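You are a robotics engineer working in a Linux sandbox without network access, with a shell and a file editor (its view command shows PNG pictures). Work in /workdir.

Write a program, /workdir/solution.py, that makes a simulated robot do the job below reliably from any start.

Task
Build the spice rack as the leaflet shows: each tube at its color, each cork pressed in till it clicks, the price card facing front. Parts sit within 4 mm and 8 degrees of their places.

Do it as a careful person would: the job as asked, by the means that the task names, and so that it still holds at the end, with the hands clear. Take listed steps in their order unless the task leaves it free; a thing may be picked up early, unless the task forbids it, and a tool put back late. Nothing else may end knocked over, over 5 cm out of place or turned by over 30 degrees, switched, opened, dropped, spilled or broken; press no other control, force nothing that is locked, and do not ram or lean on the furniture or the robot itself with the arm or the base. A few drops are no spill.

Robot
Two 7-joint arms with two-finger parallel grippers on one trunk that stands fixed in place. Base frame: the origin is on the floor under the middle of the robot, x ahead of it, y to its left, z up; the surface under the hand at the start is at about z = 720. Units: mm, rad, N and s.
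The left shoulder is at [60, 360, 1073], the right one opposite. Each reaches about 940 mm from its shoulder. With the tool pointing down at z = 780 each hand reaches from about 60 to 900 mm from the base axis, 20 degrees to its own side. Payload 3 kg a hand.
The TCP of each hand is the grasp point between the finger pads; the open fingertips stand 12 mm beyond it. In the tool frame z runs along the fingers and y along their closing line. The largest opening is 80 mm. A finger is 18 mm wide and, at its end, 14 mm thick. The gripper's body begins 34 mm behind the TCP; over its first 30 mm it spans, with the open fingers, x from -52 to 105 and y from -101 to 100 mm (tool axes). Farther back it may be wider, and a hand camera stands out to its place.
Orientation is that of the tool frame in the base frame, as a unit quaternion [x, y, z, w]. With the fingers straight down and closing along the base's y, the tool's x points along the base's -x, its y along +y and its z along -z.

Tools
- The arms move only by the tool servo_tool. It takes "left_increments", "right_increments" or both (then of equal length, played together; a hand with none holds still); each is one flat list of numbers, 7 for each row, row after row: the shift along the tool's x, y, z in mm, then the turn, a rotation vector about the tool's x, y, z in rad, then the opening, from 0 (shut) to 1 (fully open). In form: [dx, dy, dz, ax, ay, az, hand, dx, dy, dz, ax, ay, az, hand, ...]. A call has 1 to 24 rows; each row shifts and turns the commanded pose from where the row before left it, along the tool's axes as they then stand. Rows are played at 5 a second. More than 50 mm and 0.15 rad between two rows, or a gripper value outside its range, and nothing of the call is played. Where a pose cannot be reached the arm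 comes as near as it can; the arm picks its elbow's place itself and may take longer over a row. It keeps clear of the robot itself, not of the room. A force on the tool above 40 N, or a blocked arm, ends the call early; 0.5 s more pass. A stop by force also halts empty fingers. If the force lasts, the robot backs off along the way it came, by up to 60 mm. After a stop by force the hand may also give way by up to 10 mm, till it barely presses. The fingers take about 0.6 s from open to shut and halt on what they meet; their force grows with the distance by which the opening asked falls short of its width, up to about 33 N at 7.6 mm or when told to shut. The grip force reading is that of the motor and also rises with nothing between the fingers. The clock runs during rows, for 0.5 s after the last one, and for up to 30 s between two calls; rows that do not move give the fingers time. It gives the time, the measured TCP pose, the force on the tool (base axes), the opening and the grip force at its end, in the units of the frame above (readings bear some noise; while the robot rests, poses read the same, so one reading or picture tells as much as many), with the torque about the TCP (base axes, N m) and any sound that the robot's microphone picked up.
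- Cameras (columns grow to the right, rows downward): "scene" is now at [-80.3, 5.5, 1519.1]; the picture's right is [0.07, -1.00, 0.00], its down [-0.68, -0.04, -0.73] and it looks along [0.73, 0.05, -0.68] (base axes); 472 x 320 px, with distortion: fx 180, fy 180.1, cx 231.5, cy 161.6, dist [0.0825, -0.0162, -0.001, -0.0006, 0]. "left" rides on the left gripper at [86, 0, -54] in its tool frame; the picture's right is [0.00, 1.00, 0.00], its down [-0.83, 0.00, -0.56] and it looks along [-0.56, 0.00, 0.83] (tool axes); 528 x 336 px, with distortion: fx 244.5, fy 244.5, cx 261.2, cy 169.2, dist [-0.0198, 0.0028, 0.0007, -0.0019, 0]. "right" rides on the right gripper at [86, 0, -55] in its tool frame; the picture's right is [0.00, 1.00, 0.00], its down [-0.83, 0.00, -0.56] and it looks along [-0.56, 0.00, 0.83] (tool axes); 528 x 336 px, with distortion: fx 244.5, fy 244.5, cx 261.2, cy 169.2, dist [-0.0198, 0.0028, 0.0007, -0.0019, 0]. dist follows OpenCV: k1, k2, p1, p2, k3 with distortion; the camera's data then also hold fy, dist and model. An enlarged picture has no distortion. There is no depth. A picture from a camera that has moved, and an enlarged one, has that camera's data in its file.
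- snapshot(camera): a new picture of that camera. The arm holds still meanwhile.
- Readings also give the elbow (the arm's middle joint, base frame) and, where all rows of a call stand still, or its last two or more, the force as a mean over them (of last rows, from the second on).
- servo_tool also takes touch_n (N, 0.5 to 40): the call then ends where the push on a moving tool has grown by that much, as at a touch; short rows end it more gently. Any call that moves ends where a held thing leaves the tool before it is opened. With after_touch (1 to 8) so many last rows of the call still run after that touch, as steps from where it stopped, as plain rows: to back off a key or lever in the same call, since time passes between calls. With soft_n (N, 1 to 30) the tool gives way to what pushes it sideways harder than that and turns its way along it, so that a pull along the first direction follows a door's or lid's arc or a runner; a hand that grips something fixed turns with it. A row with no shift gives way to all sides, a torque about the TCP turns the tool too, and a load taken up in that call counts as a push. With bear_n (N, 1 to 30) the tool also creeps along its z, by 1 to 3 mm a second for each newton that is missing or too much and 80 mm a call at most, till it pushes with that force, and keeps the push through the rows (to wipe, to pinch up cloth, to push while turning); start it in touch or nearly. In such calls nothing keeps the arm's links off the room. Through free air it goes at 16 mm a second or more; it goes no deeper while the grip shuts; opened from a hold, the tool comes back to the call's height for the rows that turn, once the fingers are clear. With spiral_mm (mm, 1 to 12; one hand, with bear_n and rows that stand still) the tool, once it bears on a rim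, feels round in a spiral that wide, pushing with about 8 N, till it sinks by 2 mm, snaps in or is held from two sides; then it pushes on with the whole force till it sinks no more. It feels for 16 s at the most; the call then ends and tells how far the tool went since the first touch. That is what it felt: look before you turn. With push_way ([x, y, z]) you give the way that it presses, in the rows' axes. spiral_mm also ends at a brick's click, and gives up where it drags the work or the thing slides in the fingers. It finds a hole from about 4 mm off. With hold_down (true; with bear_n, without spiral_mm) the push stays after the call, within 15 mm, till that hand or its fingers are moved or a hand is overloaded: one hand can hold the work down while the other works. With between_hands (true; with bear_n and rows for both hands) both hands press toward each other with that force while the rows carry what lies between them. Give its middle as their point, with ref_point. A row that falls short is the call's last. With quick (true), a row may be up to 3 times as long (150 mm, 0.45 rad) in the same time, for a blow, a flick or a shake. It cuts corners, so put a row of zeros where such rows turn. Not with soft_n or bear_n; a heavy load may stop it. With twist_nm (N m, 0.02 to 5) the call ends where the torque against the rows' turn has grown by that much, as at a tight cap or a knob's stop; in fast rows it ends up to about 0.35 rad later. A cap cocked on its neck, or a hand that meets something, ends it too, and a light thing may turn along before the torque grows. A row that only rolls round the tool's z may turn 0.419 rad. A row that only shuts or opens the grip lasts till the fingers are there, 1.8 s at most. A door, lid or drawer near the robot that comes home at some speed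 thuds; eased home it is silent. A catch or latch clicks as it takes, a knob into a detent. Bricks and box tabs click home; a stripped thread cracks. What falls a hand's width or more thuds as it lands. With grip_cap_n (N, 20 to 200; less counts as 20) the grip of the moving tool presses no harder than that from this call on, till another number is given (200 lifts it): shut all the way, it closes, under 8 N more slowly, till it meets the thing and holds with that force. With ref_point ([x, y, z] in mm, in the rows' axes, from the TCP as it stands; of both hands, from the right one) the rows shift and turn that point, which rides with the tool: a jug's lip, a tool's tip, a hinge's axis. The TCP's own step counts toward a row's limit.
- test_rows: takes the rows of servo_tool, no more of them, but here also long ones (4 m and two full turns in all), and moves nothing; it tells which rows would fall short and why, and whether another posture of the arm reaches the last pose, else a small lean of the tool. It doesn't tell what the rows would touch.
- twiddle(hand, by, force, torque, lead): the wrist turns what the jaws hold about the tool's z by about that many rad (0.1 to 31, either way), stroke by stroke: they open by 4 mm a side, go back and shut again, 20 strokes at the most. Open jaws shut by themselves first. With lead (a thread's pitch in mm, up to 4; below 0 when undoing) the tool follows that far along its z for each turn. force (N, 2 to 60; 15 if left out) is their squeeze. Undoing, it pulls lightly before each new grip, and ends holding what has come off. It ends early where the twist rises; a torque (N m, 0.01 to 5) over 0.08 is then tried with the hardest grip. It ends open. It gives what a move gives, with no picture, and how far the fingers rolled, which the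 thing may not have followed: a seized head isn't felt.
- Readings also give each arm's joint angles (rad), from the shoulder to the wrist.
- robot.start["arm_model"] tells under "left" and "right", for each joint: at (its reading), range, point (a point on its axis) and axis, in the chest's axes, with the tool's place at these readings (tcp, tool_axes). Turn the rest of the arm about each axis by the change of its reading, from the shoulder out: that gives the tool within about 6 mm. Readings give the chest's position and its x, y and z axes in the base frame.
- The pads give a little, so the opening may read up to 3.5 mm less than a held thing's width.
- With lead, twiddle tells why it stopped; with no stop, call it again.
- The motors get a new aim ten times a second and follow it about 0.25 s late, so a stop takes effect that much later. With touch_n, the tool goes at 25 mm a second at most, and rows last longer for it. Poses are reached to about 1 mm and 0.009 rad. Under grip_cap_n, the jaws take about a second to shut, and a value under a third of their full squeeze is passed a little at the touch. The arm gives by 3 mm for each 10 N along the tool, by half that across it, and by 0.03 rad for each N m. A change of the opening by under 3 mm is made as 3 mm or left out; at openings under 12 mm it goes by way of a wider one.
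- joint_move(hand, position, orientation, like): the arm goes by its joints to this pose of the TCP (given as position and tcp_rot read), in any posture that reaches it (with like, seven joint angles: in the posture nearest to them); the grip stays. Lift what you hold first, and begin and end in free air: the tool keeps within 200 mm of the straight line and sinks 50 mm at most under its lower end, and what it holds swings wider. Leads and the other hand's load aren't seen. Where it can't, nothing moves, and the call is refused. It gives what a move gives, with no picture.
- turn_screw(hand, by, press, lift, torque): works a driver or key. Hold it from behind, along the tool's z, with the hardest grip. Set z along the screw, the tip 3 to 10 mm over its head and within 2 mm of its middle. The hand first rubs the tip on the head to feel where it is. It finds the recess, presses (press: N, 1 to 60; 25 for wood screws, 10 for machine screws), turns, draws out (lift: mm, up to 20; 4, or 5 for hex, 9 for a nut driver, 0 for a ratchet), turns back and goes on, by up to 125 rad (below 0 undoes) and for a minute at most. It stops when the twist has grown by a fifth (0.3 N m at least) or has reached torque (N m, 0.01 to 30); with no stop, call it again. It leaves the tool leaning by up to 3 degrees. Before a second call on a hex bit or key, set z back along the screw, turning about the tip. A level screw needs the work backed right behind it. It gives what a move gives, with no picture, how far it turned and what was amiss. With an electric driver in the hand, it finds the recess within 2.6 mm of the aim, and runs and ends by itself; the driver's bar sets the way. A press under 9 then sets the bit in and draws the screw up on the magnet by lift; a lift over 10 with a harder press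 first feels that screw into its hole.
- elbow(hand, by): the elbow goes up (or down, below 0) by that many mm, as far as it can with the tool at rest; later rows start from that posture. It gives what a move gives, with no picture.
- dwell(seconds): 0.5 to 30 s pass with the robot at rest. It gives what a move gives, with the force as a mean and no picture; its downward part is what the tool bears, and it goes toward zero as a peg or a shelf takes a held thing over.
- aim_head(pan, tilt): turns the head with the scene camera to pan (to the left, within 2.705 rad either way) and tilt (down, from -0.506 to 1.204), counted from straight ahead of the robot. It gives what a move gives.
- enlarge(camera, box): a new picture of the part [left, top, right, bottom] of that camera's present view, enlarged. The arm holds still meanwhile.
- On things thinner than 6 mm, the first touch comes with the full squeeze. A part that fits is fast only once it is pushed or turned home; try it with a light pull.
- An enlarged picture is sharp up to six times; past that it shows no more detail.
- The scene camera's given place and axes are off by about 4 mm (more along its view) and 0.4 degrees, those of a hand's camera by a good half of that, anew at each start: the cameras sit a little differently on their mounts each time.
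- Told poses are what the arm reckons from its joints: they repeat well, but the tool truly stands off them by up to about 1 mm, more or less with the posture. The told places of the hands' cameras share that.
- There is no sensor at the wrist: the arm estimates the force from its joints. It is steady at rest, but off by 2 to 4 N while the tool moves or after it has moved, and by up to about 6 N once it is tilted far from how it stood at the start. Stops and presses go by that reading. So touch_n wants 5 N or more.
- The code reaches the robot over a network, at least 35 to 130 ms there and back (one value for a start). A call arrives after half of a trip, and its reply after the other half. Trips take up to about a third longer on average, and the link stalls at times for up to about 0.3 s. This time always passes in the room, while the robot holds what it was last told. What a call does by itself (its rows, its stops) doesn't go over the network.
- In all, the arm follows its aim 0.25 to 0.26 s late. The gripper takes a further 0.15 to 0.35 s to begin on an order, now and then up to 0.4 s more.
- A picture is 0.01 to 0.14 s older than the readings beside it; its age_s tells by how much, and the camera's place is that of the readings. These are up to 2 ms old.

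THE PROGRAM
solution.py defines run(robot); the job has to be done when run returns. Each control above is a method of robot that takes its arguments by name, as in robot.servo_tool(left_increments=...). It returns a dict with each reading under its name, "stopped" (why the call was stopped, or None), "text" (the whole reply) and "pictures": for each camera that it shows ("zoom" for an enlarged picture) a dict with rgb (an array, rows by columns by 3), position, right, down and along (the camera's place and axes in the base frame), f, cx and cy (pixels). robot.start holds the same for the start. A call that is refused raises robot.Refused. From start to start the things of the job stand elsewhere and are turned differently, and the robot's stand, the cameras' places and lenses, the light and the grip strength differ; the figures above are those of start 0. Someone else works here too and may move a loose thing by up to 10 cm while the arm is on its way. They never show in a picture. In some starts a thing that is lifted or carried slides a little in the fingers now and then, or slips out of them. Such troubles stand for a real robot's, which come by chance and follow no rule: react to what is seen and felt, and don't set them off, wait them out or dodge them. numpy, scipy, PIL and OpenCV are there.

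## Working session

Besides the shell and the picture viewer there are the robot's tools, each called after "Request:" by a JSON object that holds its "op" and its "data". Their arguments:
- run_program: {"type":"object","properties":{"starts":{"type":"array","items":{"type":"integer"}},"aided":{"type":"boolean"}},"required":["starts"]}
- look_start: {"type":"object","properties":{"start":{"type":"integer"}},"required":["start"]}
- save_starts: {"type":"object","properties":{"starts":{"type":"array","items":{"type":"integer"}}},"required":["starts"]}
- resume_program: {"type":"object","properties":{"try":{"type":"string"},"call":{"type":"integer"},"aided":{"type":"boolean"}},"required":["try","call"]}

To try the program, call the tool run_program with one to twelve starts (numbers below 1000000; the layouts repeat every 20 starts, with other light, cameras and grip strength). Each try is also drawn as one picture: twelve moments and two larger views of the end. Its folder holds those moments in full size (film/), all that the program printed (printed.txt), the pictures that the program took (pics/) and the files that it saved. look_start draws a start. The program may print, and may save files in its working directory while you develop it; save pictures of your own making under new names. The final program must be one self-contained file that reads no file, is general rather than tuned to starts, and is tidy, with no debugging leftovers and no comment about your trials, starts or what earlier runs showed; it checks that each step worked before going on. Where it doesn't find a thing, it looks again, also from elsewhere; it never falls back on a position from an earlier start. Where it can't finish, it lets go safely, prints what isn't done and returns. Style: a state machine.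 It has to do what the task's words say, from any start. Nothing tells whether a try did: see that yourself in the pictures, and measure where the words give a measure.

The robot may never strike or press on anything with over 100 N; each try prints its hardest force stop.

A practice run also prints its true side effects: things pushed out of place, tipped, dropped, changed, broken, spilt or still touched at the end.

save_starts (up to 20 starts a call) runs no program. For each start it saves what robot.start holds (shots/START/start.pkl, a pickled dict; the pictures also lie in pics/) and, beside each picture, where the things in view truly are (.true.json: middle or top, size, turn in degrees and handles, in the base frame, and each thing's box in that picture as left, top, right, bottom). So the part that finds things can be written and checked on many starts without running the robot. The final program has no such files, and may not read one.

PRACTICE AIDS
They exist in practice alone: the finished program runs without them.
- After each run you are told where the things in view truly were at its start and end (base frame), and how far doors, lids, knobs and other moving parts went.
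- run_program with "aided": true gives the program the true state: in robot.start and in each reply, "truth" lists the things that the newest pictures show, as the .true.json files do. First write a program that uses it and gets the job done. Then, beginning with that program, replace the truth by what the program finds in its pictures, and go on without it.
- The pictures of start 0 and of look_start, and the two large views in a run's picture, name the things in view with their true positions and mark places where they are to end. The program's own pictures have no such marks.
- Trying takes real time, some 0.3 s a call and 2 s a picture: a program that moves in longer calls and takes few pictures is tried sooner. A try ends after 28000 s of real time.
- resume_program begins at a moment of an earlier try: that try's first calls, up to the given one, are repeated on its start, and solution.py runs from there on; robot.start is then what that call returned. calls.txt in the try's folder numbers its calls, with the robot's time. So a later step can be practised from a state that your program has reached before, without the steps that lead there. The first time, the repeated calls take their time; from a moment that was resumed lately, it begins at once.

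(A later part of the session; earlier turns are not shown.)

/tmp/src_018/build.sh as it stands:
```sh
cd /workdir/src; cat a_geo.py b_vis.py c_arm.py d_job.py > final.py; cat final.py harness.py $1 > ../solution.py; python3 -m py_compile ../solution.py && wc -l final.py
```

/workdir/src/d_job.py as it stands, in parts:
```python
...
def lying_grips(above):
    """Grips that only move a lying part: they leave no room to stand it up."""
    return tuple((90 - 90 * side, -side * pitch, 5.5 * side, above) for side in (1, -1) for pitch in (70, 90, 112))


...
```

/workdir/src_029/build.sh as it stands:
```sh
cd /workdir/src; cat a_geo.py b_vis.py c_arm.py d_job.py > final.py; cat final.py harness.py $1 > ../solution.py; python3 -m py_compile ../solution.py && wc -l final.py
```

```bash
cd /workdir; sed -n 380,739p src/d_job.py
```

```text
    def open_places(self):
        return [each for each in self.places if all(part.at is not each for part in self.parts)]

    def astray(self, part):
        """Whether the part is known to be neither in the rack nor in a holder."""
        return part.pose is not None and not part.at and not any(holder.seats(part.pose) for holder in self.holders)

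    def benches(self, kind):
        """The free places in which a round part can stand or lie where the rail has been."""
        spots = [spot(holder.pose) for holder in self.holders if holder.kind is RAILS and kind.leans]
        poses = [frame((x + ahead, y + aside, self.board)) @ kind.shape.resting(heading, lean)
                 for x, y, _ in spots for ahead, aside, heading, lean in BENCH_POSES]
        return self.vacant(Place(kind.name, kind, pose, 0, in_rack=False) for pose in poses)

    def free_holders(self, kind, near):
        free = self.vacant(holder for holder in self.holders if holder.kind is kind)
        return sorted(free, key=lambda holder: norm(spot(holder.pose) - spot(near)))

    def vacant(self, places):
        return [each for each in places
                if not any(each.kind.shape.meets(shape, inv(each.pose) @ pose, 2) for shape, pose in self.scene())]

    def plan(self, goal):
        """The next transfer toward the goal: of a part that is almost there, else of a stray, else of any."""
        spares = sorted((part for part in self.parts if part.name == goal.name and part.pose is not None and not part.at),
                        key=lambda part: abs(spot(inv(goal.pose) @ part.pose)[1]))
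        there = [part for part in spares if goal.holds(part.pose)]
        strays = [part for part in spares if self.astray(part)]
        holders, benches = self.free_holders(goal.kind, goal.pose), self.benches(goal.kind)
        if there:
            return self.route(there, goal, holders)
        return (self.route(strays, goal, holders + benches) or self.lay_down(strays, benches)
                or self.route(spares, goal, holders) or self.route(spares, goal, benches))

    def route(self, parts, goal, stops):
        """The transfer of one of the parts that leaves most room: to the goal, or to a stop on the way."""
        for margin in MARGINS if parts else ():
            onward = (stop for stop in stops if self.transfer([Part(goal.name, goal.kind, stop.pose)], goal, margin))
            for target in itertools.chain([goal], onward):
                job = self.transfer(parts, target, margin)
                if job:
                    return job
        return None

    def lay_down(self, parts, benches):
        """A transfer of a fallen part to any of the benches, from where it is easier to take."""
        fallen = [part for part in parts if part.fallen]
        return next(filter(None, (self.transfer(fallen, bench, margin) for margin in MARGINS[::2] for bench in benches)), None)

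    def transfer(self, spares, goal, margin):
        """A transfer by an arm and a grip that reach both the part and the goal, or None."""
        for part in spares:
            for arm in sorted(self.arms, key=lambda arm: norm(spot(part.pose) - arm.shoulder)):
                for heading, pitch, ahead, above in part.kind.rescues if part.fallen else part.kind.grips:
                    hold = inv(turn(Z, heading) @ frame((ahead, 0, above)) @ attitude(0, pitch))
                    pick = self.facing(part.pose, part, arm, hold, margin, goal.in_rack and goal.holds(part.pose))
                    seat = None if pick is None else self.facing(goal.pose, part, arm, hold, margin, goal.in_rack)
                    if seat is not None:
                        return Transfer(part, goal, arm, hold, pick, seat)
        return None

    def within_reach(self, arm, pose, part, margin):
        """Whether the arm gets to the pose with its hand clear of the other things, both by the margin."""
        things = self.scene(part)
        leeway = margin / 2 - 3.5    # the fingers' corners are rounder than their shape, and they feel their way
        return (arm.spare_reach(pose) > 2 * margin and HAND_BODY.lowest(pose) > self.board + margin
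                and not any(HAND_BODY.meets(shape, inv(pose) @ other, margin) for shape, other in things + self.holder_tops())
                and not any(part.kind.fingertips.meets(shape, inv(pose) @ other, leeway) for shape, other in things))

    def facing(self, pose, part, arm, hold, margin, in_rack=False):
        """The same pose, turned within the part's symmetry so that the arm can hold it there, or None."""
        symmetry, away = part.kind.symmetry, arm.bearing_to(spot(pose))
        pointing = bearing((pose @ inv(hold))[:3, 2])
        if symmetry:
            spins = [symmetry * round((away - bearing(pose[:3, 0])) / symmetry)]
        elif lies(pose):
            spins = [0] if arm.wrist_allows(pose @ inv(hold)) else []
        elif in_rack:
            spins = bearing(self.base[:3, 0]) - pointing - arm.sign * np.array(BETWEEN_TUBES)
        else:
            spins = away - pointing + np.array(sorted(range(-30, 31, 3), key=abs))
        poses = (pose @ turn(Z, spin * np.sign(pose[2, 2])) for spin in spins)
        return next((pose for pose in poses if self.within_reach(arm, pose @ inv(hold), part, margin)), None)

    def clear_height(self, job):
        """How high the part's foot has to be to pass over what stands near its way."""
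        way = np.linspace(spot(job.pick), spot(job.seat), 20)[:, :2]
        tops = [spot(pose)[2] + job.part.kind.shape.low[2] + depth
                for pose, depth in ((job.pick, job.part.sunk), (job.seat, job.goal.depth))]
        for part in self.parts:
            if part is not job.part and part.pose is not None:
                near = norm(part.kind.shape.high[:2]) + norm(job.part.kind.shape.high[:2]) + 15
                if norm(way - spot(part.pose)[:2], axis=1).min() < near:
                    tops.append(spot(part.pose)[2] + part.kind.shape.high[2])
        return max(tops) + 25

    def holding(self):
        job = self.job
        return job is not None and job.arm.opening == 0 and abs(job.arm.gap - job.part.kind.width) < 4

    def check_hold(self):
        if not self.holding():
            raise Trouble(f"the {self.job.part.kind.name} is not in the fingers")

    def first_doubt(self, goal):
        """Asks for a fresh look at everything, once for each place; tells whether this was that once."""
        first, goal.rechecked = not goal.rechecked, True
        self.in_doubt |= first
        return first

    def lose(self, part):
        part.pose = part.at = None
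        self.in_doubt = True

    def short_of_seat(self):
        return spot(self.job.held_pose)[2] - spot(self.job.seat)[2]

    def press_till_click(self):
        for force in (22, 30):
            if not self.job.arm.clicked:
                self.job.arm.feel(-40 * Z, force, 2)

    def let_go(self):
        arm, kind = self.job.arm, self.job.part.kind
        arm.grip(kind.width + 2 * kind.room)
        arm.go(raised(arm.aim, LOOK_HEIGHT), 15)

    # ---- the states

    def survey(self):
        for x, y, z in LOOKOUTS:
            for arm in sorted(self.arms, key=lambda arm: arm.sign * spot(arm.pose)[1]):
                arm.travel(frame((x, arm.sign * y, z)) @ attitude(180, -10), z)
            wide = [self.look(arm) for arm in self.arms]
            self.ground = self.find_board(wide)
            self.base = None if self.ground is None else self.find_base(wide, TABLE_HEIGHT + np.array([0, 18, 36]), 12)
            if self.base is not None:
                break
        else:
            return State.FINISH
        fronts = [self.look(arm, spot(self.base), 250) for arm in self.arms]
        for arm in self.arms:
            self.stand_by(arm)
        sides, tops = [self.look(arm, spot(self.base), 210) for arm in self.arms], []
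        for arm in self.arms:
            views = self.scan(arm)
            centre_camera(arm.camera, views)
            tops += views
        self.base = calibrate([arm.camera for arm in self.arms], fronts + sides + tops, self.base)
        self.places = self.list_places(self.read_labels(fronts))
        self.parts = [Part(each.name, each.kind) for each in self.places]
        self.take_stock(tops)
        return State.CHOOSE

    def choose(self):
        self.job, goals = None, self.open_places()
        if not goals:
            return State.INSPECT
        if self.in_doubt:
            return State.SEARCH
        step = [goal for goal in goals if goal.kind is goals[0].kind and goal.attempts < MOST_ATTEMPTS]
        for goal in step:
            self.job = self.plan(goal)
            if self.job:
                goal.attempts += 1
                return State.TAMP if self.job.corking and goal.seats(self.job.pick) else State.LOCATE
        if not step:
            return State.FINISH
        self.in_doubt = True
        raise Trouble(f"no {step[0].kind.name} is in sight and within reach")

    def search(self):
        self.searches, self.in_doubt = self.searches + 1, False
        for arm in self.arms:
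            self.stand_by(arm)
        views = [view for arm in self.arms for view in self.scan(arm)]
        for part in filter(self.astray, self.parts):
            part.pose = None
        self.find_rack(views)
        self.take_stock(views)
        for part in self.parts:
            if part.pose is None:
                self.find_lost(part, views)
        return State.CHOOSE

    def locate(self):
        job = self.job
        part, arm, kind = job.part, job.arm, job.part.kind
        self.stand_by(self.other(arm))
        arm.opening = min(kind.width + 2 * kind.room + 6, arm.FULL_GAP)
        self.travel(arm, raised(job.pick @ inv(job.hold), LOOK_HEIGHT))
        if part.fallen:
            matcher = self.matcher(part, [self.look(each, spot(part.pose), 2 * kind.shape.radius + 50) for each in self.arms])
            fit, other_way = (matcher.fit(pose, (4, 8, 8, 8, 8, 0), (3, 3, 3, 5, 5, 0), pose)
                              for pose in (job.pick, kind.shape.upended(job.pick)))
            if other_way.score > max(fit.score + 0.1, PLAINLY_SEEN):
                part.pose = other_way.pose
                return State.CHOOSE
        else:
            view = self.look(arm, spot(part.pose), 2 * kind.shape.high[:2].max() + 60)
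            matcher = self.matcher(part, [view], spot(part.pose)[2] + kind.shape.low[2] + part.sunk)
            spin = 3 if kind.symmetry else 0
            fit = matcher.fit(job.pick, (8, 8, 0, 0, 0, spin), (3, 3, 0.5, 0, 0, spin))
        if not matcher.confirms(fit):
            self.lose(part)
            return State.CHOOSE
        part.pose = job.pick = fit.pose
        for holder in self.holders:
            if holder.seats(fit.pose):
                holder.pose = fit.pose
        return State.GRASP

    def grasp(self):
        job = self.job
        arm, target = job.arm, job.pick @ inv(job.hold)
        arm.go(raised(target, 30), 20)
        touched = arm.feel(spot(target) - spot(arm.aim), 10, 3)
        if touched and norm(spot(arm.pose) - spot(target)) > 3:
            raise Trouble(f"the fingers met something at the {job.part.kind.name}")
        job.grasped = arm.pose
        arm.grip(0, grip_cap_n=20 if job.part.kind is CARDS else 200)
        self.check_hold()
        job.hold = frame((spot(inv(job.grasped) @ job.pick) - spot(job.hold)) * (1, 0, 1)) @ job.hold
        job.part.pose, arm.clicked = None, False
        return State.CARRY

    def carry(self):
        job = self.job
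        job.arm.go(raised(job.arm.aim, job.part.sunk + 8), 8)
        height = self.clear_height(job) - job.part.kind.shape.low[2] + spot(inv(job.hold))[2]
        if max(lean_of(job.pick), lean_of(job.seat)) > UPRIGHT:
            height = max(height, self.board + TRAVEL_HEIGHT)
        target = raised(job.seat, job.goal.depth + 25) @ inv(job.hold)
        clear_of_mouth = frame(-15 * job.corking * unit(target[:3, 2] * (1, 1, 0)))
        job.arm.travel(clear_of_mouth @ target, height)
        return State.ALIGN

    def align(self):
        job = self.job
        arm, shape = job.arm, job.part.kind.shape
        self.check_hold()
        as_expected = not job.goal.in_rack or self.sees_rack(self.other(arm), [job.load])
        centre, span = spot(job.held_pose) - 12 * job.corking * Z, 2 * shape.radius + 50
        views = [self.look(arm, centre, span - 2 * shape.high[2]),
                 self.look(self.other(arm), centre, min(span + 20 * job.corking, 230))]
        self.measure_hold(job, views)
        if job.corking:
            as_expected &= self.find_mouth(job, views)
        if not as_expected and self.first_doubt(job.goal):
            return State.PUT_BACK
        feasible = job.misses < MOST_MISSES and self.within_reach(arm, job.seat @ inv(job.hold), job.part, 0)
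        return State.INSERT if feasible or not job.goal.in_rack else State.PUT_BACK

    def insert(self):
        job = self.job
        arm, kind, goal = job.arm, job.part.kind, job.goal
        nudge = place(turn(Z, 140 * (job.misses + 2 * goal.attempts)), 0.6 * job.misses * X)
        above = frame(nudge) @ raised(job.seat, goal.depth + 5)
        arm.settle(above @ inv(job.hold), place(above, kind.shape.low * Z))
        arm.feel(-Z * (self.short_of_seat() + (4 if goal.in_rack else -1)), TOUCH)
        if self.holding() and self.short_of_seat() > SEATED and not job.corking:
            arm.spiral(4, 8)
        self.check_hold()
        if self.short_of_seat() < SEATED or job.misses >= MOST_MISSES:
            return State.PRESS if job.corking else State.RELEASE
        job.misses += 1
        arm.go(raised(arm.aim, goal.depth + 5 - self.short_of_seat()), 8)
        return State.CARRY

    def press(self):
        self.press_till_click()
        return State.RELEASE

    def release(self):
        job = self.job
        self.let_go()
        job.part.pose, job.part.sunk = job.seat, job.goal.depth
        return State.TAMP if job.corking and not job.arm.clicked else State.VERIFY

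    def tamp(self):
        """Presses a cork that hasn't clicked yet with the shut fingertips."""
        job, arm = self.job, self.job.arm
        self.stand_by(self.other(arm))
        arm.grip(0)
        arm.clicked = False
        self.travel(arm, frame(place(job.seat, 45 * Z), (job.seat @ inv(job.hold))[:3, :3]))
        self.press_till_click()
        arm.go(raised(arm.aim, LOOK_HEIGHT), 15)
        arm.grip(arm.FULL_GAP / 2)
        if not arm.clicked:
            print("a cork was pressed, but no click was heard")
        return State.VERIFY

    def verify(self):
        job, part, goal = self.job, self.job.part, self.job.goal
        if job.corking and job.arm.clicked:
            part.at = goal
            return State.CHOOSE
        span = min(2 * part.kind.shape.radius + 40, 230)
        part.pose = None if part.fallen else self.sight(part, goal, [self.look(arm, spot(job.seat), span) for arm in self.arms])
        if part.pose is None or (job.corking and self.first_doubt(goal)):
            self.lose(part)
        elif goal.in_rack and goal.seats(part.pose):
            part.at = goal
        return State.CHOOSE

    def put_back(self):
        """Sends the held part to a holder or a bench, so that both hands are free for a fresh look."""
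        job, self.in_doubt = self.job, True
        for goal in self.free_holders(job.part.kind, job.grasped) + self.benches(job.part.kind):
            seat = self.facing(goal.pose, job.part, job.arm, job.hold, 0)
            if seat is not None:
                job.pick, job.seat, job.goal, job.misses = job.seat, seat, goal, 0
                return State.CARRY
        return State.FINISH

    def recover(self):
        """Goes on with a part that is still held; else backs off and looks for it again."""
        for arm in self.arms:
            arm.aim = arm.pose
        job = self.job
        if self.holding():
            job.misses += 1
            return State.RELEASE if job.corking and job.arm.clicked else State.CARRY
        if job:
            self.let_go()
            self.lose(job.part)
        return State.CHOOSE if self.parts else State.SURVEY

    def inspect(self):
        """A last look at the parts that show on the finished rack."""
        for arm in self.arms:
            self.stand_by(arm)
        if all([self.sees_rack(arm) for arm in self.arms]):
            views = [self.look(arm, place(self.base, (0, 70 * arm.sign, 60)), 200) for arm in self.arms]
            for part in self.parts:
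                if part.kind in (CORKS, CARDS) and self.sight(part, part.at, views) is None:
                    self.lose(part)
        return State.CHOOSE if self.open_places() else State.FINISH

    def finish(self):
        """Sets down what is still held, if it can where it was taken from, and takes the hands clear."""
        if self.holding():
            arm = self.job.arm
            with suppress(Trouble):
                arm.travel(raised(self.job.grasped, self.job.part.sunk + 25), self.board + 230)
            arm.feel(-Z * (spot(arm.aim)[2] - self.board), TOUCH)
            self.let_go()
        if self.base is not None:
            for arm in self.arms:
                self.stand_by(arm)
        return None

    def report(self):
        missing = [each.name for each in self.open_places()] if self.places else ["everything"]
        print("not done: " + ", ".join(missing) if missing else "the rack is built")


def run(robot):
    Builder(robot).run()
```

```bash
cd /workdir; cat src/harness.py; cat src/x_res.py; cat res.json; cat dev/t6.py; cat dev/t24.py; cat dev/sm.py
```

```text
# ======== practice harness (not part of the final program)
import pickle as _pk, time as _tm, traceback as _tb
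np.set_printoptions(precision=1, suppress=True, linewidth=220)
_LOG = open("log.txt", "w"); _PICS = []; _G = {}
def _log(*a):
    print(*a, file=_LOG, flush=True)
def _truth(reply):
    t = reply.get("truth")
    if t is not None: _G["truth"] = t if not isinstance(t, dict) else t["things"]
def _near(name, p):
    name = {"end": "rack end"}.get(name, name)
    c = [t for t in _G.get("truth", []) if name in t["name"]]
    if not c: return None
    t = min(c, key=lambda t: norm(np.array(t["centre"]) - p))
    return t
def _tr(name, p):
    t = _near(name, p)
    return "" if t is None else f"true {t['centre']} yaw {t['yaw']} tilt {t['tilt']} err {p - np.array(t['centre'])}"
class _Spy:
    def __init__(s, r): s.r = r; s.start = r.start; s.Refused = r.Refused; s.n = 0
    def __getattr__(s, name):
        def call(**k):
            rep = getattr(s.r, name)(**k); s.n += 1; _truth(rep)
            if name == "joint_move": _log(f"    #{s.n} UNWIND {k['hand']} {rep[k['hand'] + '_joint angles']} {rep['stopped']}")
            if name == "servo_tool":
                side = "left" if "left_increments" in k else "right"
                _G.setdefault("J", []).append((s.n, side, rep[side + "_joint angles"], rep[side + "_position"], rep[side + "_elbow"]))
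                extra = [l[:200] for l in rep["text"].split("\n") if not l.startswith(("left", "right", "stops so far", "chest", "head", "clock", "truth"))]
                opts = {a: b for a, b in k.items() if "increments" not in a and a != "push_way"}
                if extra or opts:
                    _log(f"    #{s.n} t{rep['clock']:.0f} {side[0]} {opts} {rep[side + '_position']} F{rep[side + '_ft_force']} gap {rep[side + '_finger_gap']} {extra}")
            return rep
        return call
_look = Builder.look
def _look2(self, arm, *a, **k):
    pic = {}
    orig = self.link.picture
    def grab(*b):
        p = orig(*b); pic.update(p); return p
    self.link.picture = grab
    v = _look(self, arm, *a, **k); self.link.picture = orig
    v.index = len(_PICS)
    pic["jpg"] = cv2.imencode(".png", np.asarray(pic.pop("rgb"))[..., ::-1])[1]
    pic.update(side=arm.side, trim=arm.trim, hands=[(e.gap, e.pose) for e in self.arms], truth=_G.get("truth"), state=_G.get("state"))
    _PICS.append(pic)
    return v
Builder.look = _look2
_FITS = []
_fit = Matcher.fit
def _fit2(self, pose, spans, slack, basis=None, **k):
    t = _tm.time(); f = _fit(self, pose, spans, slack, basis, **k)
    shape = [n for n in ("BASE", "RAIL", "END", "TUBE", "CORK", "CARD", "FINGERTIPS") if globals()[n] is self.shape][0]
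    names = {id(globals()[n]): n for n in ("BASE", "RAIL", "END", "TUBE", "CORK", "CARD")}
    job = _G["b"].job
    name = job.part.name if job else "none"
    _FITS.append(dict(state=_G.get("state"), shape=shape, name=name, colour=self.colour, views=[v.index for v in self.views], floor=self.floor, others=[(names[id(s)], p) for s, p in self.others],
                      pose=pose, spans=spans, slack=slack, basis=basis, k=k, out=f.pose, score=f.score, truth=_near(name, spot(f.pose))))
    d = inv(pose if basis is None else basis) @ f.pose @ inv(pose) @ (pose if basis is None else basis)
    _log(f"  fit{len(_FITS) - 1} {shape} v{[v.index for v in self.views]} s={f.score:.2f}/{self.share(f.pose):.2f} at {spot(f.pose)} d {spot(d)} {rotation_vector(d)} {_tr(name, spot(f.pose))} {_tm.time() - t:.1f}s")
    return f
Matcher.fit = _fit2
def _wrap(name):
    f = getattr(Builder, name)
    def g(self):
        _G["state"] = name; _G["b"] = self
        j = self.job
        if name in ("locate",): _log(f"== {j.part.name} {j.arm.side} -> {spot(j.seat)} from {spot(j.pick)} grip {angle_between(-Z, j.hold[:3, 2]):.0f} call {self.link.robot.n} t{self.link.readings['clock']:.0f}")
        try: r = f(self)
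        except Trouble as e:
            _log("  TROUBLE", name, e, "call", self.link.robot.n); raise
        if name == "survey":
            _log("base", None if self.base is None else (spot(self.base), np.round(rotation_vector(self.base), 2).tolist()), [np.round(spot(a.camera.mount), 1).tolist() for a in self.arms])
            for p in self.parts: _log("  part", p.name, *(["MISSING"] if p.pose is None else [spot(p.pose), rotation_vector(p.pose)]))
            _log("  places", [(p.name, round(spot(p.pose)[1])) for p in self.places])
        if name in ("insert", "press"): _log(f"  {name} -> {r.name} short {self.short_of_seat():.1f} clicked {j.arm.clicked} {_tr(j.part.name, spot(j.arm.pose @ j.hold))}")
        if name == "align": _log(f"  hold {spot(j.hold)} pitch {angle_between(-Z, j.hold[:3, 2]):.1f} -> {r.name}")
        if name == "tamp": _log(f"  tamp clicked {j.arm.clicked}")
        if name == "verify": _log(f"  verify {'OK' if j.part.at or (not j.goal.in_rack and j.goal.seats(j.part.pose)) else 'BAD'}")
        if name == "search":
            for p in self.parts:
                if p.pose is None or not (p.at or any(h.seats(p.pose) for h in self.holders)): _log("  STRAY", p.name, *(["MISSING"] if p.pose is None else [spot(p.pose), f"lean {lean_of(p.pose):.0f} head {bearing(p.pose[:3, 2]):.0f}", _tr(p.name, spot(p.pose))]))
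        if name in ("search", "recover", "inspect", "put_back"): _log(f"  {name} -> {r and r.name} call {self.link.robot.n}")
        return r
    setattr(Builder, name, g)
for _s in State: _wrap(_s.name.lower())
_shift = Builder.find_rack
def _shift2(self, views):
    old = self.base; _shift(self, views)
    _log(f"  RACK moved {norm(spot(old) - spot(self.base)):.1f} to {spot(self.base)} {_tr('base', spot(self.base))}")
Builder.find_rack = _shift2
def run(robot):
    b = Builder(_Spy(robot))
    try: b.run()
    except Exception: print(_tb.format_exc()[-120:]); _log(_tb.format_exc())
    import resource; _log("memory", resource.getrusage(resource.RUSAGE_SELF).ru_maxrss // 1024)
    _log("end", b.link.readings["clock"], "calls", b.link.robot.n)
    _pk.dump(dict(pics=_PICS, fits=_FITS, joints=_G.get('J'), cams={a.side: (a.camera.mount, a.camera.board) for a in b.arms}, base=b.base), open("data.pkl", "wb"))
def _resumed(robot):
    s = _Spy(robot); saved = _pk.load(open("/workdir/shots/1000/start.pkl", "rb"))
    s.start = {**saved, **robot.start, "pictures": {h: robot.snapshot(camera=h)["pictures"][h] for h in ("left", "right")}}
    b = Builder(s)
    for a in b.arms: a.first_joints = saved[a.side + "_joint angles"]
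    return b

import json as _js, re as _re
_C = _js.load(open("/workdir/res.json"))
def _rebuild(robot):
    b = _resumed(robot); _G["b"] = b
    d = _pk.load(open(f"/workdir/runs/{_C['run']}/data.pkl", "rb"))
    for a in b.arms: a.camera.mount, a.camera.board = d["cams"][a.side]
    text = open(f"/workdir/runs/{_C['run']}/log.txt").read()
    m = _re.search(r"base \(array\(\[(.*?)\]\), \[(.*?)\]", text)
    b.base = frame([float(v) for v in m[1].split(",")]) @ turn([float(v) for v in m[2].split(",")])
    b.places = b.list_places(list(SPICES)); b.parts = [Part(e.name, e.kind) for e in b.places]
    b.ground = np.array([(x, y, 0) for x in np.arange(610, 935, 4.) for y in np.arange(-375, 515, 4.)])
    rows = _re.findall(r"  part \w+ \[(.*?)\] \[(.*?)\]", text)
    for i, (p, goal, (xyz, rot)) in enumerate(zip(b.parts, b.places, rows)):
        home = frame([float(v) for v in xyz.split()]) @ turn([float(v) for v in rot.split()])
        b.holders.append(Place(p.kind.name, p.kind, home, p.kind.sunk, False))
        if i < _C["done"]: p.pose, p.at, p.sunk = goal.pose, goal, goal.depth
        elif not (_C.get("search") and p.kind is b.places[_C["done"]].kind): p.pose, p.sunk = home, p.kind.sunk
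    b.in_doubt = bool(_C.get("search"))
    for a in b.arms: a.opening = round(a.gap)
    return b
_align = Builder.align
def _align2(self):
    job, done = self.job, 20 - len(self.open_places())
    for i, (n, xyz, heading, lean) in enumerate(_C.get("drops", [])):
        if n == done and not _G.get(("drop", i)):
            _G["drop", i] = 1; _log("  INJECT drop", xyz, heading, lean)
            self.travel(job.arm, frame(xyz) @ turn(Z, heading) @ turn(Y, lean) @ inv(job.hold))
            job.arm.grip(70); raise Trouble("lost")
    return _align(self)
Builder.align = _align2
_choose = Builder.choose
def _choose2(self):
    if 20 - len(self.open_places()) >= _C.get("until", 99): return State.FINISH
    return _choose(self)
Builder.choose = _choose2
def run(robot):
    b = _rebuild(robot)
    b.survey = lambda: State.CHOOSE
    try: b.run()
    except Exception: print(_tb.format_exc()[-120:]); _log(_tb.format_exc())
    _log("end", b.link.readings["clock"], "calls", b.link.robot.n)
    _pk.dump(dict(pics=_PICS, fits=_FITS, joints=_G.get('J'), cams={a.side: (a.camera.mount, a.camera.board) for a in b.arms}, base=b.base), open("data.pkl", "wb"))
{"run":"030_start29","done":11,"until":16,"drops":[[11,[780,40,890],0,0],[12,[770,-150,800],0,10],[13,[740,-60,890],40,20],[14,[790,-140,890],0,5],[15,[770,-200,800],90,170]]}
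exec(open('dev/ld.py').read())
class R: pass
r=R(); r.start=pickle.load(open('shots/0/start.pkl','rb')); b=Builder(r)
b.base=frame((812,70,738)); b.places=b.list_places(list(SPICES)); b.parts=[Part(e.name,e.kind) for e in b.places]
T=dict(yellow=(857,393),red=(767,341),green=(857,289),cream=(767,445),brown=(767,289),pink=(857,341),black=(767,393),purple=(857,445))
P=[(672,305,767),(672,375,767),(677,70,745)]+[(*T[n],779) for n in SPICES]+[(x,y,744) for x in (747,812) for y in (-155,-207,-259,-311)]+[(667,-175,754)]
for p,q in zip(b.parts,P):
    p.pose=frame(q); p.sunk=p.kind.sunk; b.holders.append(Place(p.name,p.kind,p.pose,p.kind.sunk,False))
def margin(shape,pose,part):
    for m in range(0,16):
        if any(shape.meets(s,inv(pose)@o,m) for s,o in b.scene(part)): return m-1
    return 15
if __name__=='__main__':
  while True:
    t=time.time(); s=b.choose(); t=time.time()-t
    if s is not State.LOCATE: print(s); break
    j=b.job; k=j.part.kind; F=Shape(fingers(k.width+2*k.room))
    a,c=j.pick@inv(j.hold),j.seat@inv(j.hold)
    print(f"{j.part.name:7s}{j.arm.side:6s}{spot(j.pick)} -> {spot(j.seat)} pitch {angle_between(-Z,a[:3,2]):.0f} reach {j.arm.spare_reach(a):.0f} {j.arm.spare_reach(c):.0f} body {margin(HAND_BODY,a,j.part)} {margin(HAND_BODY,c,j.part)} fingers {margin(F,a,j.part)} {margin(F,c,j.part)} {t:.1f}s")
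    j.part.pose,j.part.at=j.seat,j.goal if j.goal.in_rack else None
src=open('dev/t6.py').read().split("if __name__")[0]
import sys,collections,numpy as np
def setup(done):
    g={}; exec(src,g); b=g['b']
    while len(b.open_places())>20-done:
        b.choose(); j=b.job; j.part.pose,j.part.at=j.seat,j.goal if j.goal.in_rack else None
    return g,b
def play(done,foot,h,lean):
    g,b=setup(done); globals().update({k:v for k,v in g.items() if k not in('b','r','play','setup')})
    b.choose(); part=b.job.part; part.pose=frame(foot)@part.kind.shape.resting(h-180,lean); part.sunk=0; steps=[]; t=time.time()
    try:
        while True:
            s=b.choose()
            if s is not State.LOCATE: break
            j=b.job
            if j.part is part: steps.append(f"{j.arm.side[0]}{angle_between(-Z,j.hold[:3,2]):.0f}"+('R' if j.goal.in_rack else 'B' if j.goal.depth==0 else 'H')+f"@{20-len(b.open_places())}")
            j.part.pose,j.part.at=j.seat,j.goal if j.goal.in_rack else None
            if 100<lean_of(j.seat)<150: j.part.pose=raised(j.seat@turn(Y,25),-2)
    except Trouble as e: s='stuck'
    print(done,foot,f"lean {lean} head {h:.0f}",steps,s,f"{time.time()-t:.0f}s",flush=True)
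for c in eval(sys.argv[1]): play(*c)
# one line per transfer
import sys,re,glob
for run in sys.argv[1:]:
  for d in sorted(glob.glob(f'/workdir/runs/{run}*')):
    out=[]; cur=None
    for l in open(d+'/log.txt'):
        if l.startswith('=='):
            m=re.match(r'== (\w+) (\w)\w+ -> \[\s*([\d.-]+)\s+([\d.-]+).*call (\d+)',l); out.append(f"\n{m[1]}{m[2]} y{float(m[4]):.0f} #{m[5]}:")
        elif l.startswith('  hold'):
            m=re.match(r'  hold \[\s*([\d.-]+)\s+([\d.-]+)\s+([\d.-]+)\s*\] pitch ([\d.]+) -> (\w+)',l); out.append(f"h({float(m[1]):.0f},{float(m[3]):.0f},{float(m[4]):.0f})"+('' if m[5]=='INSERT' else m[5]))
        elif 'spiral' in l: m=re.search(r'touch: (\[[^\]]*\])',l); out.append('spiral'+(m[1].replace(' ','') if m else '?'))
        elif l.startswith('  insert'): m=re.match(r'  insert -> (\w+) short ([\d.-]+)',l); out.append(f"{'MISS' if m[1] in('ALIGN','CARRY') else 'in'}{m[2]}")
        elif l.startswith('  press'): out.append('click' if 'clicked True' in l else 'NOCLICK')
        elif l.startswith('  verify BAD'): out.append('BAD')
        elif 'TROUBLE' in l or 'Error' in l or l.startswith(('  search','end')): out.append(l.strip()[:110])
        elif 'INJECT' in l or 'UNWIND' in l or l.startswith('ticket'): out.append(l.strip()[:40])
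        elif l.startswith('  RACK'): out.append('RACK'+l.split()[2])
        elif l.startswith('  tamp'): out.append('TAMP'+l.split()[2])
        elif 'thud' in l: out.append('THUD')
    text=' '.join(out)
    if '-a' not in sys.argv: text='\n'.join(x for x in text.split('\n') if re.search('INJECT|UNWIND|ticket|TAMP|RACK|MISS|spiral|NOCL|BAD|TROUB|Error|search|end \d|THUD|CARRY|FINISH',x))
    print(d.split('/')[-1]); print(text)
```

```bash
cd /workdir; sed -i 's/for pitch in (70, 90, 112))/for pitch in (70, 90, 100, 112))/' src/d_job.py; sh src/build.sh; timeout 280 python3 dev/t6.py > /tmp/plan_new.txt 2>&1; cut -c1-150 /tmp/plan_new.txt; diff <(cut -d' ' -f1-30 /tmp/plan_old.txt | sed 's/ [0-9.]*s$//') <(sed 's/ [0-9.]*s$//' /tmp/plan_new.txt) | head -20
```

```text
1472 final.py
end    left  [672. 305. 767.] -> [824. -82. 772.] pitch 40 reach 273 12 body 15 15 fingers 15 15 0.1s
end    left  [672. 375. 767.] -> [824. 222. 772.] pitch 12 reach 224 63 body 14 7 fingers 15 15 0.0s
rail   left  [677.  70. 745.] -> [824.  70. 801.] pitch 25 reach 138 11 body 15 15 fingers 15 15 0.0s
yellow left  [857. 393. 779.] -> [824. 189. 785.] pitch 30 reach 93 87 body 7 15 fingers -1 6 0.0s
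red    left  [767. 341. 779.] -> [824. 155. 785.] pitch 30 reach 182 82 body 15 9 fingers 0 0 0.0s
green  left  [857. 289. 779.] -> [824. 121. 785.] pitch 30 reach 91 75 body 7 9 fingers -1 0 0.0s
cream  left  [767. 445. 779.] -> [824.  87. 785.] pitch 30 reach 177 66 body 15 9 fingers -1 0 0.0s
brown  left  [767. 289. 779.] -> [824.  53. 785.] pitch 30 reach 179 56 body 13 9 fingers 15 0 0.0s
pink   left  [857. 341. 779.] -> [824.  19. 785.] pitch 30 reach 94 44 body 15 9 fingers 15 0 0.0s
black  left  [767. 393. 779.] -> [824. -15. 785.] pitch 30 reach 181 32 body 15 9 fingers 15 0 0.0s
purple left  [857. 445. 779.] -> [824. -49. 785.] pitch 30 reach 89 18 body 15 9 fingers 15 0 0.0s
cork   left  [ 747. -155.  744.] -> [824. 189. 837.] pitch 36 reach 26 98 body 6 15 fingers 4 5 0.2s
cork   right [ 812. -155.  744.] -> [ 747. -155.  744.] pitch 30 reach 95 150 body 6 6 fingers 5 7 0.4s
cork   left  [ 747. -155.  744.] -> [824. 155. 837.] pitch 36 reach 26 93 body 6 15 fingers 4 3 0.1s
cork   right [ 747. -207.  744.] -> [ 747. -155.  744.] pitch 30 reach 166 150 body 8 6 fingers 5 15 0.3s
cork   left  [ 747. -155.  744.] -> [824. 121. 837.] pitch 36 reach 26 86 body 6 12 fingers 15 3 0.2s
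cork   right [ 812. -207.  744.] -> [824.  87. 837.] pitch 36 reach 113 13 body 8 15 fingers 5 2 0.0s
cork   right [ 747. -259.  744.] -> [824.  53. 837.] pitch 30 reach 176 18 body 12 15 fingers 6 2 0.0s
cork   right [ 812. -259.  744.] -> [824.  19. 837.] pitch 30 reach 115 32 body 14 15 fingers 5 2 0.0s
cork   right [ 747. -311.  744.] -> [824. -15. 837.] pitch 30 reach 181 45 body 15 15 fingers 15 2 0.0s
cork   right [ 812. -311.  744.] -> [824. -49. 837.] pitch 30 reach 120 57 body 15 15 fingers 15 2 0.0s
card   right [ 667. -175.  754.] -> [782.  70. 760.] pitch 45 reach 243 47 body 15 7 fingers 15 12 0.0s
State.INSPECT
```

```bash
cd /workdir; timeout 500 python3 dev/t24.py "[(12,(745,-151,738),127,61)]"
```

```text
12 (745, -151, 738) lean 61 head 127 [] stuck 16s
```

```bash
cd /workdir; cat dev/t25.py; timeout 500 python3 dev/t25.py 2>&1 | head -60
```

```text
exec(open('dev/t24.py').read().split("for c in eval")[0])
for done,foot,h,lean in eval(sys.argv[1]):
    g,b=setup(done); globals().update({k:v for k,v in g.items() if k not in('b','r','play','setup')})
    b.choose(); part=b.job.part; part.pose=frame(foot)@part.kind.shape.resting(h-180,lean); part.sunk=0
    print(done,foot,h,lean,spot(part.pose))
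    for arm in b.arms:
        for gr in part.kind.rescues:
            heading,pitch,ahead,above=gr
            T=part.pose@turn(Z,heading)@frame((ahead,0,above))@attitude(0,pitch)
            hit=lambda S,m,th:[spot(o).round().tolist() for s,o in th if S.meets(s,inv(T)@o,m)]
            if arm.spare_reach(T)>-20: print(' ',arm.side,gr,spot(T).round(),'reach',round(arm.spare_reach(T)),'wrist',arm.wrist_allows(T),'low',round(HAND_BODY.lowest(T)-b.board),'body',hit(HAND_BODY,1,b.scene(part)),len(hit(HAND_BODY,1,b.holder_tops())),'fing',hit(part.kind.fingertips,-3,b.scene(part)))
Traceback (most recent call last):
  File "/workdir/dev/t25.py", line 2, in <module>
    for done,foot,h,lean in eval(sys.argv[1]):
                                 ~~~~~~~~^^^
IndexError: list index out of range
```

```bash
cd /workdir; timeout 500 python3 dev/t25.py "[(12,(745,-151,738),127,61)]" 2>&1 | head -60
```

```text
12 (745, -151, 738) 127 61 [ 747.37 -154.14  751.08]
  left (0, -45, 5.5, 14) [ 742. -146.  763.] reach -3 wrist True low 61 body [[824.0, -82.0, 772.0], [824.0, 70.0, 801.0]] 0 fing []
  right (0, -45, 5.5, 14) [ 742. -146.  763.] reach 99 wrist True low 61 body [[824.0, -82.0, 772.0], [824.0, 70.0, 801.0]] 0 fing []
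  right (0, -70, 5.5, 7) [ 745. -151.  759.] reach 70 wrist True low 50 body [[824.0, -82.0, 772.0], [824.0, 70.0, 801.0]] 0 fing []
  right (0, -90, 5.5, 7) [ 745. -151.  759.] reach 39 wrist True low 12 body [[824.0, 70.0, 801.0], [812.0, -207.0, 744.0], [812.0, -259.0, 744.0]] 2 fing []
  right (0, -100, 5.5, 7) [ 745. -151.  759.] reach 20 wrist True low -7 body [[824.0, 70.0, 801.0], [812.0, -207.0, 744.0], [812.0, -259.0, 744.0]] 4 fing []
  right (0, -112, 5.5, 7) [ 745. -151.  759.] reach -3 wrist True low -28 body [[812.0, -207.0, 744.0], [812.0, -259.0, 744.0]] 5 fing []
  right (180, 70, -5.5, 7) [ 745. -151.  759.] reach 70 wrist True low 61 body [[824.0, -82.0, 772.0], [824.0, 70.0, 801.0]] 0 fing []
  right (180, 90, -5.5, 7) [ 745. -151.  759.] reach 39 wrist True low 45 body [[824.0, 70.0, 801.0]] 0 fing []
  right (180, 100, -5.5, 7) [ 745. -151.  759.] reach 20 wrist True low 33 body [[824.0, 70.0, 801.0]] 0 fing []
  right (180, 112, -5.5, 7) [ 745. -151.  759.] reach -3 wrist True low 19 body [[812.0, -207.0, 744.0]] 0 fing []
```

```bash
cd /workdir; sed -i 's/for pitch in (70, 90, 100, 112))/for pitch in (70, 90, 112))/' src/d_job.py; sh src/build.sh; cp -r src src_037; awk 'length>110{print FILENAME":"FNR": "length}' src/a_geo.py src/b_vis.py src/c_arm.py src/d_job.py | wc -l;  awk 'length>120{print FILENAME":"FNR": "length}' src/a_geo.py src/b_vis.py src/c_arm.py src/d_job.py; python3 -m pyflakes src/final.py 2>&1 | head; cat dev/sub.py; nproc; free -g
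```

```text
1472 final.py
58
src/a_geo.py:211: 124
src/a_geo.py:225: 127
src/a_geo.py:246: 125
src/b_vis.py:169: 124
src/b_vis.py:223: 124
src/b_vis.py:253: 123
src/c_arm.py:49: 121
src/d_job.py:144: 123
src/d_job.py:222: 121
src/d_job.py:263: 129
src/d_job.py:339: 121
src/d_job.py:357: 122
src/d_job.py:404: 122
src/d_job.py:427: 127
src/d_job.py:446: 126
src/d_job.py:572: 126
src/d_job.py:679: 128
python3.13: No module named pyflakes
def sub(f,a,b):
    f='/workdir/src/'+f; s=open(f).read(); assert s.count(a)==1,(a,s.count(a)); open(f,'w').write(s.replace(a,b))
def between(f,a,b,new):
    f='/workdir/src/'+f; s=open(f).read(); i=s.index(a); j=s.index(b,i+1); open(f,'w').write(s[:i]+new+s[j:])
2
               total        used        free      shared  buff/cache   available
Mem:               3           0           3           0           0           3
Swap:              0           0           0
```

```bash
cd /workdir; awk 'length>110{print FILENAME":"FNR": "$0}' src/a_geo.py src/b_vis.py src/c_arm.py src/d_job.py
```

```text
src/a_geo.py:175:         return np.vstack([solid.outline(np.full(3, far))[:, :3] for solid in self.solids for far in (-1e3, 1e3)])
src/a_geo.py:211:             hidden[close] = np.any([solid.contains(samples, -0.3) for solid in self.solids if not solid.clear], axis=(0, 2))
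src/a_geo.py:225:     return np.any([shape.contains(place(inv(pose), points * (1, 1, 0) + spot(pose) * Z), 7) for shape, pose in things], axis=0)
src/a_geo.py:246:         return np.vstack([line((9, side * y0, z0), (9, side * y1, z1)) for y0, z0, y1, z1 in self.EDGES for side in (-1, 1)])
src/a_geo.py:263: TUBE = Shape([Cylinder(-50, 35, 22), Cylinder(35, 50, 22, clear=True)], [ring(35 * Z, 17.4), ring(50 * Z, 17.4)],
src/b_vis.py:39:         rays = np.column_stack([(pixels - self.centre) / self.focal, np.ones(len(pixels))]) @ self.pose[:3, :3].T
src/b_vis.py:62:         """Per pixel, 0 to 1: how like the colour it is, pale or vivid; with no colour, how unlike the board."""
src/b_vis.py:122:                                                      order=1, mode="nearest").T for k in (-1.5, 0, 1.5)], axis=0)
src/b_vis.py:160:         total = sum(view.agreement(outline, self.colour, pose, shifts, tolerance) for view, outline in outlines)
src/b_vis.py:169:         likeness = np.concatenate([view.sample(view.likeness(self.colour), view.project(core[view.sees(core, self.others)]))
src/b_vis.py:189:             if all(abs(place(guess, corners) - place(other.pose, corners)).max() > 1.6 * grid for other in best):
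src/b_vis.py:211:         fits = [self.refine(guess.pose, basis, slack) for guess in self.guesses(pose, basis, spans, count, grid)]
src/b_vis.py:223:                 share[seen] += view.sample(view.likeness(self.colour), view.project(points[seen, None] + core)).mean(axis=1)
src/b_vis.py:231:             found += [(merit[i] / (witnesses[i] + 0.2), frame(points[i]) @ rest) for i in np.flatnonzero(likely)]
src/b_vis.py:251:     fits = [(view, Matcher(BASE, WOOD, [view]).fit(base, (10, 10, 0, 0, 0, 1), (5, 5, 3, 0.5, 0.5, 1), count=1))
src/b_vis.py:253:     sightings = [(view, view.edges(view.outline(BASE, fit.pose), fit.pose, 0.8)) for view, fit in fits if fit.score > SEEN]
src/c_arm.py:49:         return frame(readings[self.side + "_position"], Rotation.from_quat(readings[self.side + "_tcp_rot"]).as_matrix())
src/c_arm.py:78:         cosine = (norm(wrist) ** 2 + self.FOREARM ** 2 - self.UPPER_ARM ** 2) / (2 * norm(wrist) * self.FOREARM)
src/c_arm.py:80:         return bend < self.MOST_BEND and abs(self.coordinates(pose)[6] - self.middle_twist(pose)) < self.MOST_TWIST
src/c_arm.py:93:         poses = [frame(c[:3]) @ turn(c[3:6]) @ attitude(c[6] + 180, 0) for c in np.linspace(start, end, count + 1)]
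src/c_arm.py:101:             flat = [float(v) for row in rows[first:first + self.ROWS] for v in (*row, self.opening / self.FULL_GAP)]
src/c_arm.py:113:         self.aim = target @ frame(0.4 * spot(error)) @ turn(0.4 * rotation_vector(error)) if arrived else self.pose
src/d_job.py:23:     return tuple((90 - 90 * side, -side * pitch, 5.5 * side, above) for side in (1, -1) for pitch in (70, 90, 112))
src/d_job.py:122: BENCH_POSES = ((40, -50, 0, 0), (0, 0, 0, 90), (0, 0, -30, 90), (0, 0, 30, 90), (0, 50, 0, 90), (0, 50, 180, 115))
src/d_job.py:144:                 state = None if state is State.FINISH else State.RECOVER if self.troubles < MOST_TROUBLES else State.FINISH
src/d_job.py:159:         return View(picture, arm.camera, arm.trim @ arm.pose, [(hand_shape(each.gap), each.pose) for each in self.arms])
src/d_job.py:167:         return [(HOLDER, frame(place(each.pose, (each.kind.shape.low[2] + each.depth) * Z))) for each in self.holders]
src/d_job.py:189:         pose = frame((point[0], point[1], self.board + height)) @ attitude(heading, 30) @ frame(-spot(arm.camera.mount))
src/d_job.py:198:         views = [self.look_down(arm, middle + half * (ahead, aside * arm.sign, 0), (heading + swing) * arm.sign, height)
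src/d_job.py:199:                  for ahead, aside, heading in ((-0.3, 0.68, 0), (0.35, 0.68, 0), (0.3, 0.15, -45), (-0.3, 0.15, -20))]
src/d_job.py:213:             corners.append(view.on_plane(cv2.convexHull(np.argwhere(board)[:, ::-1])[:, 0], TABLE_HEIGHT + 10))
src/d_job.py:215:         return np.array([(x, y, 0) for x in np.arange(low[0], high[0], 4) for y in np.arange(low[1], high[1], 4)])
src/d_job.py:222:         fits = [matcher.fit(seed, (12, 20, rise, 0, 0, 2), (5, 5, rise / 2, 0, 0, 2), count=1, grid=4) for seed in seeds]
src/d_job.py:231:         matcher = Matcher(kind.shape, COLOURS.get(kind.name), views, height + kind.shape.low[2] + kind.sunk, known)
src/d_job.py:241:             if fit.score > SEEN and not any(kind.shape.meets(shape, inv(fit.pose) @ pose, 4) for shape, pose in known):
src/d_job.py:257:         feet = [foot for index, foot in enumerate(feet) if all(norm(foot - other) > 12 for other in feet[:index])]
src/d_job.py:259:         guesses = [matcher.guesses(start, frame(spot(start)), (9, 9, 6, 0, 0, 0), 1, grid=3)[0] for start in starts]
src/d_job.py:263:             fits.append(matcher.fit(guess.pose, (4, 2, 4, 2 * tilt, 3 * tilt, 0), (4, 3, 3, tilt, tilt, 0), guess.pose, count=1))
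src/d_job.py:272:         part.pose = max((pose for pose in poses if pose is not None), key=self.matcher(part, views).score, default=None)
src/d_job.py:276:                 part.sunk, part.at = goal.depth, goal if part.kind is not CORKS and goal.seats(part.pose) else None
src/d_job.py:290:                 names = name_colours([self.spice_colour(pose, views) for pose in poses], [p.name for p in missing])
src/d_job.py:339:         matcher = Matcher(TUBE, COLOURS[tube.name], views, spot(tube.at.pose)[2] + 26, [*self.scene(tube)[1:], job.load])
src/d_job.py:357:             points = place(self.base, [(BASE.low[0], y + along, z) for along in range(-10, 11, 2) for z in (3.2, 4, 4.8)])
src/d_job.py:358:             colours.append(np.mean([view.colour_at(points) for view in views if view.sees(points).all()], axis=0))
src/d_job.py:363:         nearest = min(views, key=lambda view: (not view.sees(points).all(), norm((spot(view.pose) - spot(pose))[:2])))
src/d_job.py:385:         return part.pose is not None and not part.at and not any(holder.seats(part.pose) for holder in self.holders)
src/d_job.py:400:                 if not any(each.kind.shape.meets(shape, inv(each.pose) @ pose, 2) for shape, pose in self.scene())]
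src/d_job.py:404:         spares = sorted((part for part in self.parts if part.name == goal.name and part.pose is not None and not part.at),
src/d_job.py:417:             onward = (stop for stop in stops if self.transfer([Part(goal.name, goal.kind, stop.pose)], goal, margin))
src/d_job.py:427:         return next(filter(None, (self.transfer(fallen, bench, margin) for margin in MARGINS[::2] for bench in benches)), None)
src/d_job.py:435:                     pick = self.facing(part.pose, part, arm, hold, margin, goal.in_rack and goal.holds(part.pose))
src/d_job.py:436:                     seat = None if pick is None else self.facing(goal.pose, part, arm, hold, margin, goal.in_rack)
src/d_job.py:444:         leeway = margin / 2 - 3.5    # the fingers' corners are rounder than their shape, and they feel their way
src/d_job.py:446:                 and not any(HAND_BODY.meets(shape, inv(pose) @ other, margin) for shape, other in things + self.holder_tops())
src/d_job.py:447:                 and not any(part.kind.fingertips.meets(shape, inv(pose) @ other, leeway) for shape, other in things))
src/d_job.py:515:             self.base = None if self.ground is None else self.find_base(wide, TABLE_HEIGHT + np.array([0, 18, 36]), 12)
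src/d_job.py:572:             matcher = self.matcher(part, [self.look(each, spot(part.pose), 2 * kind.shape.radius + 50) for each in self.arms])
src/d_job.py:679:         part.pose = None if part.fallen else self.sight(part, goal, [self.look(arm, spot(job.seat), span) for arm in self.arms])
```

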